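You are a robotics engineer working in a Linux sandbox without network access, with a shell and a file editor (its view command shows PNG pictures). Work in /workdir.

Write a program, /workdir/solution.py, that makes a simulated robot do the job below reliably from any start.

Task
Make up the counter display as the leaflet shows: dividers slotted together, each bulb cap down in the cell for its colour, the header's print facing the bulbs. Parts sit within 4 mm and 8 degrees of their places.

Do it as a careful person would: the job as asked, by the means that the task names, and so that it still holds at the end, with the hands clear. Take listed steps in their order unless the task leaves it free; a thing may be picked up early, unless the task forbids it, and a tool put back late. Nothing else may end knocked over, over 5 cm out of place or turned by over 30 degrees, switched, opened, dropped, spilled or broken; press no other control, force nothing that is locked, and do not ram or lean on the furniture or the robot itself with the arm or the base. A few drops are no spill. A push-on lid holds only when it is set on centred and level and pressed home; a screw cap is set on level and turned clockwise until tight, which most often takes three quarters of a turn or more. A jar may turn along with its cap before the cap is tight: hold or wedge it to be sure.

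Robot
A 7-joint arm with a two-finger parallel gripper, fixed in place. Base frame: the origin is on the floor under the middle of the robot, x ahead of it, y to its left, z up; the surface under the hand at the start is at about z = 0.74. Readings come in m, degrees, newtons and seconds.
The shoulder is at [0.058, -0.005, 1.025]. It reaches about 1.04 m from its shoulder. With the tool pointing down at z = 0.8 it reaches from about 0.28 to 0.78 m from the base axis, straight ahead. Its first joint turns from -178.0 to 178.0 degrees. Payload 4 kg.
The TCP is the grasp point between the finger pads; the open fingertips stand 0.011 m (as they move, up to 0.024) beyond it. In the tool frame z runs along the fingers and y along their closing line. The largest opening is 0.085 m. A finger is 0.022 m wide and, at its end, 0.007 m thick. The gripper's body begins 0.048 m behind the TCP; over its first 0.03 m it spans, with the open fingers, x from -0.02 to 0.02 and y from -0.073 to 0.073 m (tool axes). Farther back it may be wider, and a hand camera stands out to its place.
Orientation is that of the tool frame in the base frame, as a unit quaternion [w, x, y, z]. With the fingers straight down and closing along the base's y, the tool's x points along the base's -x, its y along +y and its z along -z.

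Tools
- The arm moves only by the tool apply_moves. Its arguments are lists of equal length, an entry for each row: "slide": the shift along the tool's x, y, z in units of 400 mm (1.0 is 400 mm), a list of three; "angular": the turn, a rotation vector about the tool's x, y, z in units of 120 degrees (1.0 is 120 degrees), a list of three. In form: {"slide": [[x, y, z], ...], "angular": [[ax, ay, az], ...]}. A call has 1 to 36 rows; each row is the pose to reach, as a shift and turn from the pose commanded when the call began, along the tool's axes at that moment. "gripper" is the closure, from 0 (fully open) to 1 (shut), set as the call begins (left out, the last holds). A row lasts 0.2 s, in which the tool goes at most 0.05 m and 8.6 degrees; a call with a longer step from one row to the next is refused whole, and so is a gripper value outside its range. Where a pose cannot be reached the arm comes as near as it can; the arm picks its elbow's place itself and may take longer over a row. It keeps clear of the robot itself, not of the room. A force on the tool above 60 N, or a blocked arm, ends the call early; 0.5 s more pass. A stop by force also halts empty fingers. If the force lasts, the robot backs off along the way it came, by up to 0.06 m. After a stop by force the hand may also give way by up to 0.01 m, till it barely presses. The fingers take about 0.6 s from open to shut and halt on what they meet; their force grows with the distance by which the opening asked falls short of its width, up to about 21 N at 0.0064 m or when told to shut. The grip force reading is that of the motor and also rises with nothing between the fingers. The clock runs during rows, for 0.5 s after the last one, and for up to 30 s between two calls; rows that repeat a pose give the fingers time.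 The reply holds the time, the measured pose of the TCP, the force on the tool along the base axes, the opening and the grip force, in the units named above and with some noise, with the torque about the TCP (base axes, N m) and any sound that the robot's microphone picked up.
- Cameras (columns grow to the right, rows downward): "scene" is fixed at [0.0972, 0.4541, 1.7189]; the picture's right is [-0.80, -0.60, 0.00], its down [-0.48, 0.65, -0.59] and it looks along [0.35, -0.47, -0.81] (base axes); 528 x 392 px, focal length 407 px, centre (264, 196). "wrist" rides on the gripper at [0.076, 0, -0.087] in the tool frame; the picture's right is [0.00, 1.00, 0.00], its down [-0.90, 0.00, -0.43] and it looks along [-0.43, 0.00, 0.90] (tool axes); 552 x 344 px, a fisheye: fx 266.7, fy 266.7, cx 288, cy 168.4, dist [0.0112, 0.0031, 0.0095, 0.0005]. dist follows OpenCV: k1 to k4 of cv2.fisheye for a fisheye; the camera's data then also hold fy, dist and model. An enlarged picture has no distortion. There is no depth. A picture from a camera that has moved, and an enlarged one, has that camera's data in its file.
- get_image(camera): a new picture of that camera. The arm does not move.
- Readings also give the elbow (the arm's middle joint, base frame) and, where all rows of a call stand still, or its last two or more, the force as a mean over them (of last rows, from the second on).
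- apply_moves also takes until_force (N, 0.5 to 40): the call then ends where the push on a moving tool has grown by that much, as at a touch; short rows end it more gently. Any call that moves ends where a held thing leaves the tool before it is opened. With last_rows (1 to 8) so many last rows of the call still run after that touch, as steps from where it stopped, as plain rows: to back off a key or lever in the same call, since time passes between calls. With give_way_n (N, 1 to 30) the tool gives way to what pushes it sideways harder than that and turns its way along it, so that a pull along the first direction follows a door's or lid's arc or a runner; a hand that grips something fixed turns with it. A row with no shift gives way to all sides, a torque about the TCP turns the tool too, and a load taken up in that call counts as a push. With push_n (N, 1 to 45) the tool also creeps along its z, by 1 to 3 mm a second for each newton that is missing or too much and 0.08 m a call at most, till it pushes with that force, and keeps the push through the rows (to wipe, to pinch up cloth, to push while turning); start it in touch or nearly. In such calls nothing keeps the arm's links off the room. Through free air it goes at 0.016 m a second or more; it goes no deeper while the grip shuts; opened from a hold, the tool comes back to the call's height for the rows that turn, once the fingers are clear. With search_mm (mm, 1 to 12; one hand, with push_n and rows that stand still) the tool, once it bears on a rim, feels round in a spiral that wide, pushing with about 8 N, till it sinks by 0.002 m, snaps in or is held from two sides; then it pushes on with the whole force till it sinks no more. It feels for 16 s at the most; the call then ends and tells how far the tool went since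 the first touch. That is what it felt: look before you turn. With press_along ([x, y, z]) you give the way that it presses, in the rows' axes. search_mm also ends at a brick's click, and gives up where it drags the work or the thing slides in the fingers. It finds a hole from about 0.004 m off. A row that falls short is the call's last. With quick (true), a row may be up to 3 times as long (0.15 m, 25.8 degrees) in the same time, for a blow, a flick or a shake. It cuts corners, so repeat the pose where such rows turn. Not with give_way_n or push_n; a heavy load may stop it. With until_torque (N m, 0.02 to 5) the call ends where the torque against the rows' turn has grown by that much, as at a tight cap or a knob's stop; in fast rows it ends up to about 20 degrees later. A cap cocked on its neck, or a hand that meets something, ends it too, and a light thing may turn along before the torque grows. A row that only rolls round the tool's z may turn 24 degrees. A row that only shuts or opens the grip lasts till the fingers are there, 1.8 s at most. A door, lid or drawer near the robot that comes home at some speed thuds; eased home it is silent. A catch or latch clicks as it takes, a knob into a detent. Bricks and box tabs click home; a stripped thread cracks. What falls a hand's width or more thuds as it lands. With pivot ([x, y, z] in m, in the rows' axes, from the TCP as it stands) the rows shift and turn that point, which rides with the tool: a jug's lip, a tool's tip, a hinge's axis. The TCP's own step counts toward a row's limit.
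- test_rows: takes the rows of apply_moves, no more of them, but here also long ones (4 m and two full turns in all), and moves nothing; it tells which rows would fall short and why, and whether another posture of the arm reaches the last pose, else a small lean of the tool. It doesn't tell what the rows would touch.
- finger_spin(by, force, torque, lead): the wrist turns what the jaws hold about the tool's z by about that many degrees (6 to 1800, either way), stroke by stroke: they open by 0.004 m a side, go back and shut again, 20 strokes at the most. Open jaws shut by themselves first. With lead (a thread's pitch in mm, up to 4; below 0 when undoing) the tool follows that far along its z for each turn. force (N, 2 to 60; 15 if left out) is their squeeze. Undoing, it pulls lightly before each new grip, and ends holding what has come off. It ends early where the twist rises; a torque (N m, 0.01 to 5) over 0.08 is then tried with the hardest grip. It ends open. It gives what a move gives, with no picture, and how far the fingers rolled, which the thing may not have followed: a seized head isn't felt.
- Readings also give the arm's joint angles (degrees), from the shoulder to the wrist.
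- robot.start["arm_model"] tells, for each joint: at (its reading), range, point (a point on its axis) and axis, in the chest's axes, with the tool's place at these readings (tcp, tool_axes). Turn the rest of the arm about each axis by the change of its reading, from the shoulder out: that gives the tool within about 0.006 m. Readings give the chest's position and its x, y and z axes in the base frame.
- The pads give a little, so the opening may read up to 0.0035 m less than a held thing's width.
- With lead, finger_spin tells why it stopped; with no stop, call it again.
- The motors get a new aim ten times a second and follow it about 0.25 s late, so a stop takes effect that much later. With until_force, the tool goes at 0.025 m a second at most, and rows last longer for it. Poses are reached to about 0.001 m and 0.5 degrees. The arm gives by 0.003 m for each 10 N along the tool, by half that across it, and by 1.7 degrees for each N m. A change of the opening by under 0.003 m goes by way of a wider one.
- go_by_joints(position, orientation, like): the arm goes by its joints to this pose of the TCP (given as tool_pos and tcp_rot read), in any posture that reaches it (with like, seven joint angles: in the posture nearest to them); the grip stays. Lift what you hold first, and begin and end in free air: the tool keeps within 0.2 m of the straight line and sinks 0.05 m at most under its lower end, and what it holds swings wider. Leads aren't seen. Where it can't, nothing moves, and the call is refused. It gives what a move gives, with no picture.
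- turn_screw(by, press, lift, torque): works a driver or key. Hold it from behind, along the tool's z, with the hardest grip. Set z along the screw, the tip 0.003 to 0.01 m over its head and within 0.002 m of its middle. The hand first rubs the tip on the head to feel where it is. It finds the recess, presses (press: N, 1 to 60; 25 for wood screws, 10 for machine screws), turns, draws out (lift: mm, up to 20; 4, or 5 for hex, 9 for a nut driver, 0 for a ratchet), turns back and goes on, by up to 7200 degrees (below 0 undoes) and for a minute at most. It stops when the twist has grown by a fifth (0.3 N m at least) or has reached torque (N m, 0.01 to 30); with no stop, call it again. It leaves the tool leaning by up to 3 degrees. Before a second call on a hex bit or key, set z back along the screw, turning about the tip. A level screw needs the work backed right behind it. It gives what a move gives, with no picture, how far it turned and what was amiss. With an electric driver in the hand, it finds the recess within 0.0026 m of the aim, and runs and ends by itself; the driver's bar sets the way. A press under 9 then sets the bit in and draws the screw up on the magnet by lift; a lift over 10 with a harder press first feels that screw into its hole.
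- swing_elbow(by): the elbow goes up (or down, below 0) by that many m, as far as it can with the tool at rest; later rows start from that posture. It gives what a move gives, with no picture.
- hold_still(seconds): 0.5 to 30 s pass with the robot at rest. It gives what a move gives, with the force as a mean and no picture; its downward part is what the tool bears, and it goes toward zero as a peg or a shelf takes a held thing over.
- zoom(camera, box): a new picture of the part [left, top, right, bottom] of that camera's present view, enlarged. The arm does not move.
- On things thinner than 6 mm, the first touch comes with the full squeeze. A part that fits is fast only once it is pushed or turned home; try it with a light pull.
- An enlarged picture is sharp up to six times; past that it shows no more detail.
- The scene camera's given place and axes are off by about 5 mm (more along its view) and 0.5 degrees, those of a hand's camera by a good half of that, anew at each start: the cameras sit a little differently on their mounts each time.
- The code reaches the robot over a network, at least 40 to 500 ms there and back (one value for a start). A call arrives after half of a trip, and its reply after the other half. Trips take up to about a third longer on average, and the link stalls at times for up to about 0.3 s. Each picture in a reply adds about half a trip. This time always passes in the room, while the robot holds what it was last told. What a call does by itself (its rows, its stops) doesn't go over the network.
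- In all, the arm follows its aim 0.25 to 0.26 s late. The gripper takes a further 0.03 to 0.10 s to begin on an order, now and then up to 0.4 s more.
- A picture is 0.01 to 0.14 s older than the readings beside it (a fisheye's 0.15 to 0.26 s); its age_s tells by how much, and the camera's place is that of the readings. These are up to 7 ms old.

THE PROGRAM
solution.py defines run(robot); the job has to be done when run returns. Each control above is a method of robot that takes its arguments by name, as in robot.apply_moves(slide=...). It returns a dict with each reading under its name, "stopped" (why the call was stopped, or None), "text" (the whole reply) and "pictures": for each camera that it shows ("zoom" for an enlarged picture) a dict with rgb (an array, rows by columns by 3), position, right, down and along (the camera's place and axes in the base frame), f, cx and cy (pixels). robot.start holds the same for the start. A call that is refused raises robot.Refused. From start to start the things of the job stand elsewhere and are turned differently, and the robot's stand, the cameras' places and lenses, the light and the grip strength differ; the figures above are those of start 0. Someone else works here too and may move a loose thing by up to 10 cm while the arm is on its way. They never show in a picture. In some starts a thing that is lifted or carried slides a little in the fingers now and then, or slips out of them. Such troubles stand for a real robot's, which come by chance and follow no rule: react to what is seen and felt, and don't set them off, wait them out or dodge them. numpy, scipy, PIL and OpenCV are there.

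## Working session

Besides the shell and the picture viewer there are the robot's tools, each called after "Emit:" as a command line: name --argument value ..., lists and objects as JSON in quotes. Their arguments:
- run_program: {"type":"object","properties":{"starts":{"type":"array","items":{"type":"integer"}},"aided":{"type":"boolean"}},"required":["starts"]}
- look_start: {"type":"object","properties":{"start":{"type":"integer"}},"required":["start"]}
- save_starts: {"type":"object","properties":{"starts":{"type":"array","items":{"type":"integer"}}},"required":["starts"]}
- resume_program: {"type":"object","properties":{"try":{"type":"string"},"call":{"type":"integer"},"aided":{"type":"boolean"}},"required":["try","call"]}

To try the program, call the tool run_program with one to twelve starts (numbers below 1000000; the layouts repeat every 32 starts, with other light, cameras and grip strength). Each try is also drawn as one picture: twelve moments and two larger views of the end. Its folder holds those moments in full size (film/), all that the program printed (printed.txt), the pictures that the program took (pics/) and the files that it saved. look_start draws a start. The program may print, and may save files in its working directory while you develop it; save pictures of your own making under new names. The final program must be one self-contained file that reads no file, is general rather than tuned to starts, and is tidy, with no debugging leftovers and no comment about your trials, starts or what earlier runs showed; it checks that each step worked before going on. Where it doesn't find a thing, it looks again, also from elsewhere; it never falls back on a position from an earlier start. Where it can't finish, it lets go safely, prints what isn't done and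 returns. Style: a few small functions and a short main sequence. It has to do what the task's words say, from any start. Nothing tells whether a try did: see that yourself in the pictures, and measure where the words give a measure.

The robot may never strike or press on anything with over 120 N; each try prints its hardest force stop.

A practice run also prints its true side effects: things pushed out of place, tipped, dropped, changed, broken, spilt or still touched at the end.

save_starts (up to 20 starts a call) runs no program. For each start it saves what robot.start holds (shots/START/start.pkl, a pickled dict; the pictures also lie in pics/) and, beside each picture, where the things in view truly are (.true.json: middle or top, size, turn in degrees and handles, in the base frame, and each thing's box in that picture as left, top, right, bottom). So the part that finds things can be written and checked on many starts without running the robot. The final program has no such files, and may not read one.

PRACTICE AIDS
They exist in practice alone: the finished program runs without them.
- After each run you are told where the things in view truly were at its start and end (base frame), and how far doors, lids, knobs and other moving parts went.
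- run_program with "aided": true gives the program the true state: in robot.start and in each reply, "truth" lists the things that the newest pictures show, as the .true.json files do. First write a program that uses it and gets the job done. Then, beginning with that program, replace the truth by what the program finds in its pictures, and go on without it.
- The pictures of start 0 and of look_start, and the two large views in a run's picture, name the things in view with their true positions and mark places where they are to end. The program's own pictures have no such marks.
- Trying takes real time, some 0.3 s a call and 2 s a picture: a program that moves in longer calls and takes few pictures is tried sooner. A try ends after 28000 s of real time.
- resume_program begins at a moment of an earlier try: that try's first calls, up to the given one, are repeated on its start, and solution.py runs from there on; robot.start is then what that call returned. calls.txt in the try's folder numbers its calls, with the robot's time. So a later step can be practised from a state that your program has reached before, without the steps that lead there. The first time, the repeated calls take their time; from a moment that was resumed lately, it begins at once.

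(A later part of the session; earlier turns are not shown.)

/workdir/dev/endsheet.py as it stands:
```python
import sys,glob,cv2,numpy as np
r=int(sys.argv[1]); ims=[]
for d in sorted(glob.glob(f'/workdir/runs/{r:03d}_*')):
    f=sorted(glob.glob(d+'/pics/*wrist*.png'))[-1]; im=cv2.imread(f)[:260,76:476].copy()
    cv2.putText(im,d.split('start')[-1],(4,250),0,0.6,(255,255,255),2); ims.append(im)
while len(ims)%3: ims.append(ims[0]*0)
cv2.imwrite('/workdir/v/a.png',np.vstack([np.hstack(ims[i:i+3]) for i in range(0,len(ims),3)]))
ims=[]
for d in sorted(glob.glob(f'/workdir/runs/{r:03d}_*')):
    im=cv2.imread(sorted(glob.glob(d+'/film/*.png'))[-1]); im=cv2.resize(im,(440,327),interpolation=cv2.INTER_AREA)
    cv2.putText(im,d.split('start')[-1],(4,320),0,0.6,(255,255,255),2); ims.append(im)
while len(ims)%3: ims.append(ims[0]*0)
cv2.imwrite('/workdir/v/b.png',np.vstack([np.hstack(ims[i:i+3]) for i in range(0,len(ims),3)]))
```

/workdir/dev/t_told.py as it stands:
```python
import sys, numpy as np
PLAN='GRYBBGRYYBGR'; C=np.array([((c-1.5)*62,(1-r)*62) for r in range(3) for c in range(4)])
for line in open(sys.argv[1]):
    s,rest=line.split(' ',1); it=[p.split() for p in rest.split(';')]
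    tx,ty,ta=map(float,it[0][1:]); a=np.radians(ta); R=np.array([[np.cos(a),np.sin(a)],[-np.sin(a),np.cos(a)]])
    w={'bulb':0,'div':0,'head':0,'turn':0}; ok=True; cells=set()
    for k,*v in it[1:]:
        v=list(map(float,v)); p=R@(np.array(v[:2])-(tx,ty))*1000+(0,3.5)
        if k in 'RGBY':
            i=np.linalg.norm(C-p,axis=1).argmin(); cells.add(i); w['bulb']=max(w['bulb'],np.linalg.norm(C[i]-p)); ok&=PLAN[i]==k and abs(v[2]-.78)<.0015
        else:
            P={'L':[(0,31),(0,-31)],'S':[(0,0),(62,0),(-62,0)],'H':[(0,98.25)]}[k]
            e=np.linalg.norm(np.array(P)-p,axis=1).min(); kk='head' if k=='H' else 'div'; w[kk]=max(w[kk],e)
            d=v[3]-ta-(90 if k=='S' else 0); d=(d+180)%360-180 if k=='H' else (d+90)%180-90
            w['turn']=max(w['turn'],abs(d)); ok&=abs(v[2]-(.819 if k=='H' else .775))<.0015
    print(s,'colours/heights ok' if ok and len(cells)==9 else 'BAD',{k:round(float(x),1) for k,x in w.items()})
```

```bash
cd /workdir; cat > ends/073.txt <<'E'
1060 T 0.336 0.367 -37; L 0.353 0.388 0.775 -37; L 0.315 0.339 0.775 -37; S 0.384 0.327 0.775 -128; S 0.334 0.364 0.775 -127; S 0.284 0.401 0.775 -127; H 0.395 0.443 0.819 -37; Y 0.396 0.395 0.78; B 0.445 0.358 0.78; G 0.322 0.296 0.78; R 0.359 0.345 0.78; B 0.258 0.419 0.78; G 0.295 0.469 0.78; R 0.371 0.259 0.78; Y 0.222 0.37 0.78; G 0.308 0.382 0.78
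1061 T 0.462 0.092 -91; L 0.49 0.091 0.775 -91; L 0.427 0.093 0.775 -91; S 0.458 0.03 0.775 179; S 0.459 0.092 0.775 178; S 0.459 0.154 0.775 178; H 0.559 0.09 0.819 -91; Y 0.398 0.186 0.78; B 0.397 0.124 0.78; G 0.522 0.185 0.78; R 0.459 0.062 0.78; B 0.46 0.185 0.78; G 0.397 0.061 0.78; R 0.395 0.0 0.78; Y 0.52 0.061 0.78; G 0.459 0.123 0.78
1062 T 0.272 0.479 -47; L 0.293 0.498 0.775 -47; L 0.247 0.456 0.775 -47; S 0.312 0.431 0.775 -137; S 0.27 0.477 0.775 -137; S 0.228 0.523 0.775 -136; H 0.342 0.546 0.819 -47; Y 0.332 0.409 0.78; B 0.206 0.545 0.78; G 0.245 0.412 0.78; R 0.29 0.454 0.78; B 0.378 0.452 0.78; G 0.251 0.588 0.78; R 0.294 0.542 0.78; Y 0.161 0.503 0.78; G 0.248 0.5 0.78
1063 T 0.425 -0.063 -89; L 0.452 -0.061 0.775 -89; L 0.39 -0.063 0.775 -89; S 0.423 -0.124 0.775 -179; S 0.422 -0.062 0.775 -179; S 0.42 0.0 0.775 -179; H 0.521 -0.06 0.819 -89; Y 0.357 0.029 0.78; B 0.358 -0.033 0.78; G 0.421 -0.031 0.78; R 0.483 -0.03 0.78; B 0.419 0.031 0.78; G 0.359 -0.094 0.78; R 0.422 -0.093 0.78; Y 0.484 -0.093 0.78; G 0.482 0.031 0.78
1064 T 0.548 0.125 -85; L 0.575 0.126 0.775 -85; L 0.513 0.121 0.775 -85; S 0.55 0.062 0.775 -175; S 0.544 0.124 0.775 -175; S 0.539 0.186 0.775 -175; H 0.644 0.134 0.819 -85; Y 0.475 0.212 0.78; B 0.615 0.038 0.78; G 0.485 0.088 0.78; R 0.547 0.094 0.78; B 0.48 0.15 0.78; G 0.598 0.223 0.78; R 0.491 0.027 0.78; Y 0.553 0.032 0.78; G 0.541 0.155 0.78
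1065 T 0.382 0.357 -42; L 0.4 0.377 0.775 -42; L 0.359 0.331 0.775 -42; S 0.426 0.312 0.775 -132; S 0.38 0.354 0.775 -131; S 0.334 0.396 0.775 -132; H 0.446 0.429 0.819 -42; Y 0.448 0.292 0.78; B 0.49 0.336 0.78; G 0.352 0.463 0.78; R 0.407 0.246 0.78; B 0.311 0.417 0.78; G 0.357 0.375 0.78; R 0.398 0.421 0.78; Y 0.445 0.379 0.78; G 0.36 0.287 0.78
1066 T 0.258 0.381 -136; L 0.277 0.361 0.775 -136; L 0.234 0.405 0.775 -136; S 0.211 0.34 0.775 -45; S 0.255 0.383 0.775 -46; S 0.3 0.426 0.775 -46; H 0.325 0.312 0.819 -136; Y 0.278 0.493 0.78; B 0.322 0.449 0.78; G 0.189 0.406 0.78; R 0.145 0.363 0.78; B 0.234 0.45 0.78; G 0.366 0.404 0.78; R 0.321 0.361 0.78; Y 0.276 0.317 0.78; G 0.278 0.404 0.78
1067 T 0.497 -0.013 -91; L 0.525 -0.013 0.775 -91; L 0.463 -0.012 0.775 -91; S 0.492 -0.075 0.775 179; S 0.494 -0.012 0.775 179; S 0.495 0.05 0.775 179; H 0.594 -0.014 0.819 -91; Y 0.555 -0.044 0.78; B 0.433 0.02 0.78; G 0.495 0.019 0.78; R 0.429 -0.105 0.78; B 0.554 -0.107 0.78; G 0.558 0.079 0.78; R 0.493 -0.044 0.78; Y 0.435 0.082 0.78; G 0.432 -0.043 0.78
1068 T 0.384 0.391 -28; L 0.396 0.416 0.775 -28; L 0.368 0.361 0.775 -28; S 0.436 0.36 0.775 -117; S 0.382 0.389 0.775 -117; S 0.327 0.418 0.775 -117; H 0.429 0.477 0.819 -28; Y 0.439 0.429 0.78; B 0.326 0.348 0.78; G 0.355 0.403 0.78; R 0.41 0.374 0.78; B 0.494 0.401 0.78; G 0.382 0.319 0.78; R 0.384 0.458 0.78; Y 0.465 0.346 0.78; G 0.329 0.487 0.78
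1069 T 0.443 0.018 -97; L 0.471 0.015 0.775 -97; L 0.408 0.022 0.775 -97; S 0.432 -0.043 0.775 174; S 0.44 0.019 0.775 173; S 0.447 0.08 0.775 174; H 0.539 0.007 0.819 -97; Y 0.389 0.118 0.78; B 0.451 0.111 0.78; G 0.444 0.05 0.78; R 0.367 -0.066 0.78; B 0.49 -0.081 0.78; G 0.374 -0.004 0.78; R 0.505 0.042 0.78; Y 0.428 -0.074 0.78; G 0.512 0.103 0.78
1070 T 0.376 0.457 45; L 0.357 0.477 0.775 45; L 0.401 0.433 0.775 -135; S 0.423 0.499 0.775 -45; S 0.379 0.455 0.775 -45; S 0.336 0.411 0.775 -45; H 0.309 0.526 0.819 45; Y 0.444 0.521 0.78; B 0.401 0.389 0.78; G 0.357 0.432 0.78; R 0.401 0.477 0.78; B 0.313 0.388 0.78; G 0.444 0.433 0.78; R 0.313 0.476 0.78; Y 0.356 0.521 0.78; G 0.269 0.433 0.78
1071 T 0.509 -0.042 -88; L 0.536 -0.041 0.775 -88; L 0.474 -0.043 0.775 92; S 0.506 -0.104 0.775 -178; S 0.505 -0.042 0.775 -177; S 0.503 0.02 0.775 -177; H 0.605 -0.04 0.819 -88; Y 0.441 0.049 0.78; B 0.57 -0.133 0.78; G 0.504 -0.012 0.78; R 0.506 -0.073 0.78; B 0.503 0.051 0.78; G 0.444 -0.076 0.78; R 0.566 -0.01 0.78; Y 0.568 -0.071 0.78; G 0.564 0.052 0.78
E
python dev/t_told.py ends/073.txt; python dev/endsheet.py 073; cat runs/073_*/printed.txt; md5sum solution.py runs/073_start1071/solution.py; awk 'length>120' solution.py; grep -n -i -E "DEV|trace|truth|open\(|pickle|imread" solution.py
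```

```text
1060 colours/heights ok {'bulb': 2.1, 'div': 1.1, 'head': 2.0, 'turn': 1.0}
1061 colours/heights ok {'bulb': 1.5, 'div': 0.7, 'head': 2.3, 'turn': 1.0}
1062 colours/heights ok {'bulb': 1.1, 'div': 1.3, 'head': 2.5, 'turn': 1.0}
1063 colours/heights ok {'bulb': 1.5, 'div': 1.6, 'head': 1.8, 'turn': 0.0}
1064 colours/heights ok {'bulb': 1.0, 'div': 1.5, 'head': 1.8, 'turn': 0.0}
1065 colours/heights ok {'bulb': 2.3, 'div': 1.0, 'head': 1.7, 'turn': 1.0}
1066 colours/heights ok {'bulb': 1.4, 'div': 0.8, 'head': 1.5, 'turn': 1.0}
1067 colours/heights ok {'bulb': 2.1, 'div': 1.1, 'head': 2.4, 'turn': 0.0}
1068 colours/heights ok {'bulb': 2.1, 'div': 1.6, 'head': 2.4, 'turn': 1.0}
1069 colours/heights ok {'bulb': 1.1, 'div': 0.8, 'head': 2.0, 'turn': 1.0}
1070 colours/heights ok {'bulb': 0.9, 'div': 1.4, 'head': 2.0, 'turn': 0.0}
1071 colours/heights ok {'bulb': 1.1, 'div': 1.7, 'head': 1.8, 'turn': 1.0}
8f1ab0e620e61a5ac6f6baeffed7b5d7  solution.py
8f1ab0e620e61a5ac6f6baeffed7b5d7  runs/073_start1071/solution.py
```

View /workdir/v/a.png

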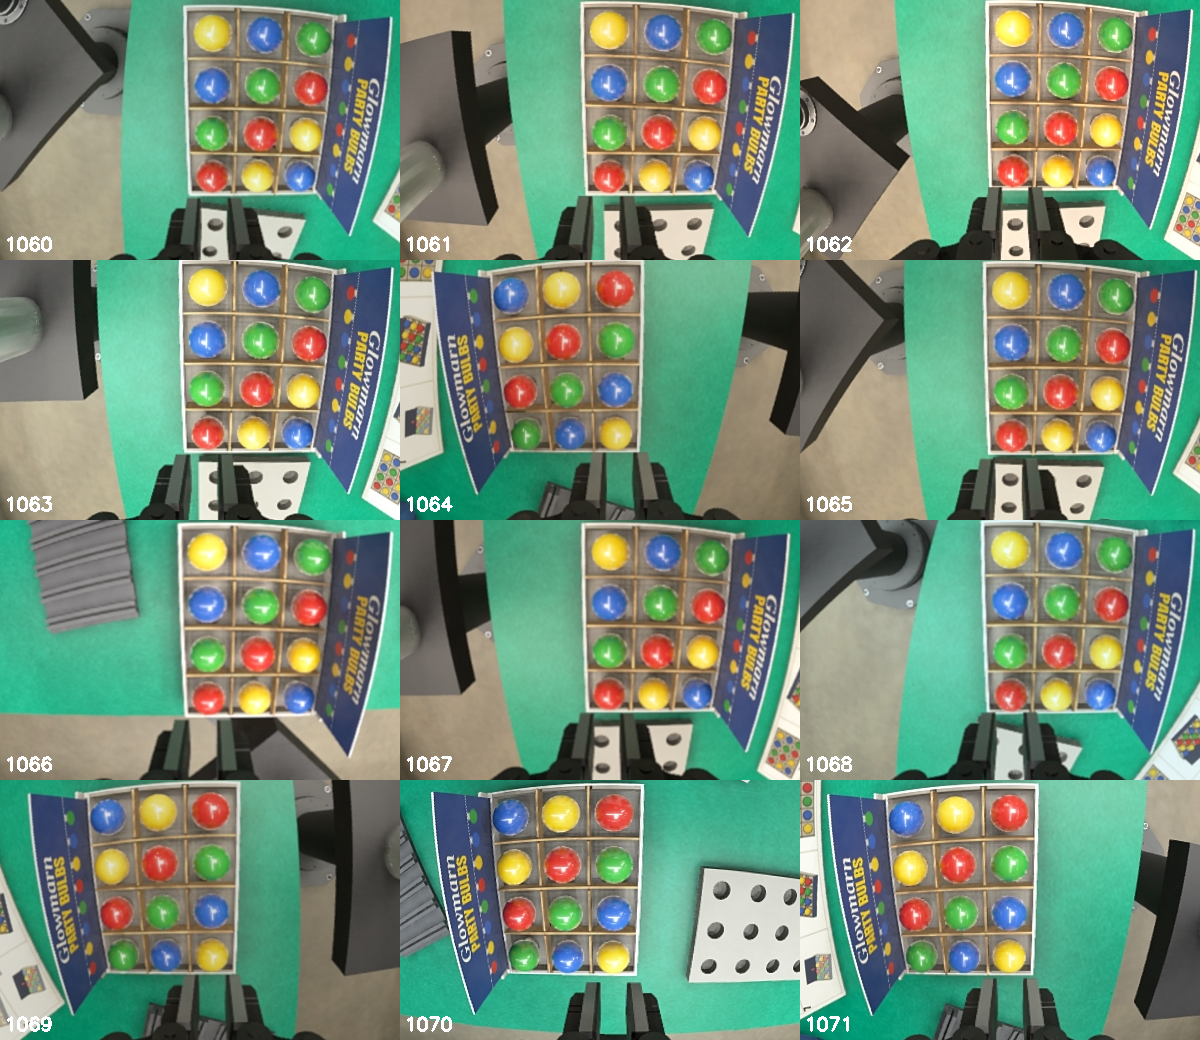

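View /workdir/v/b.png

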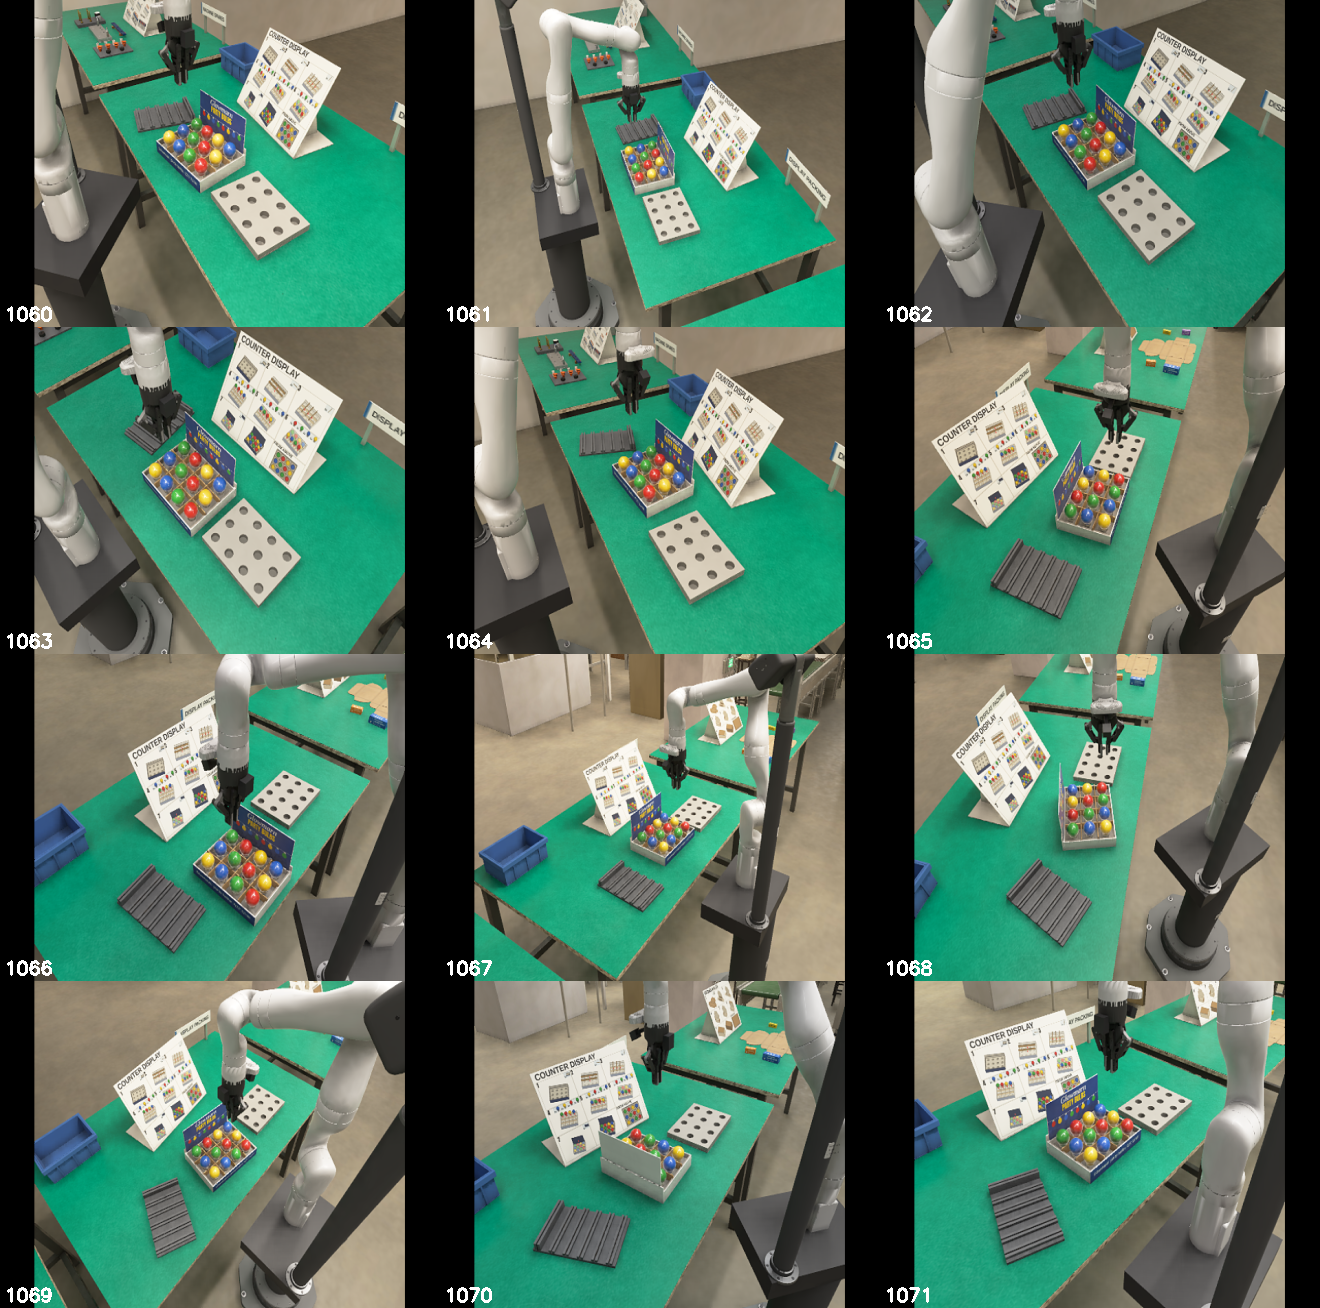

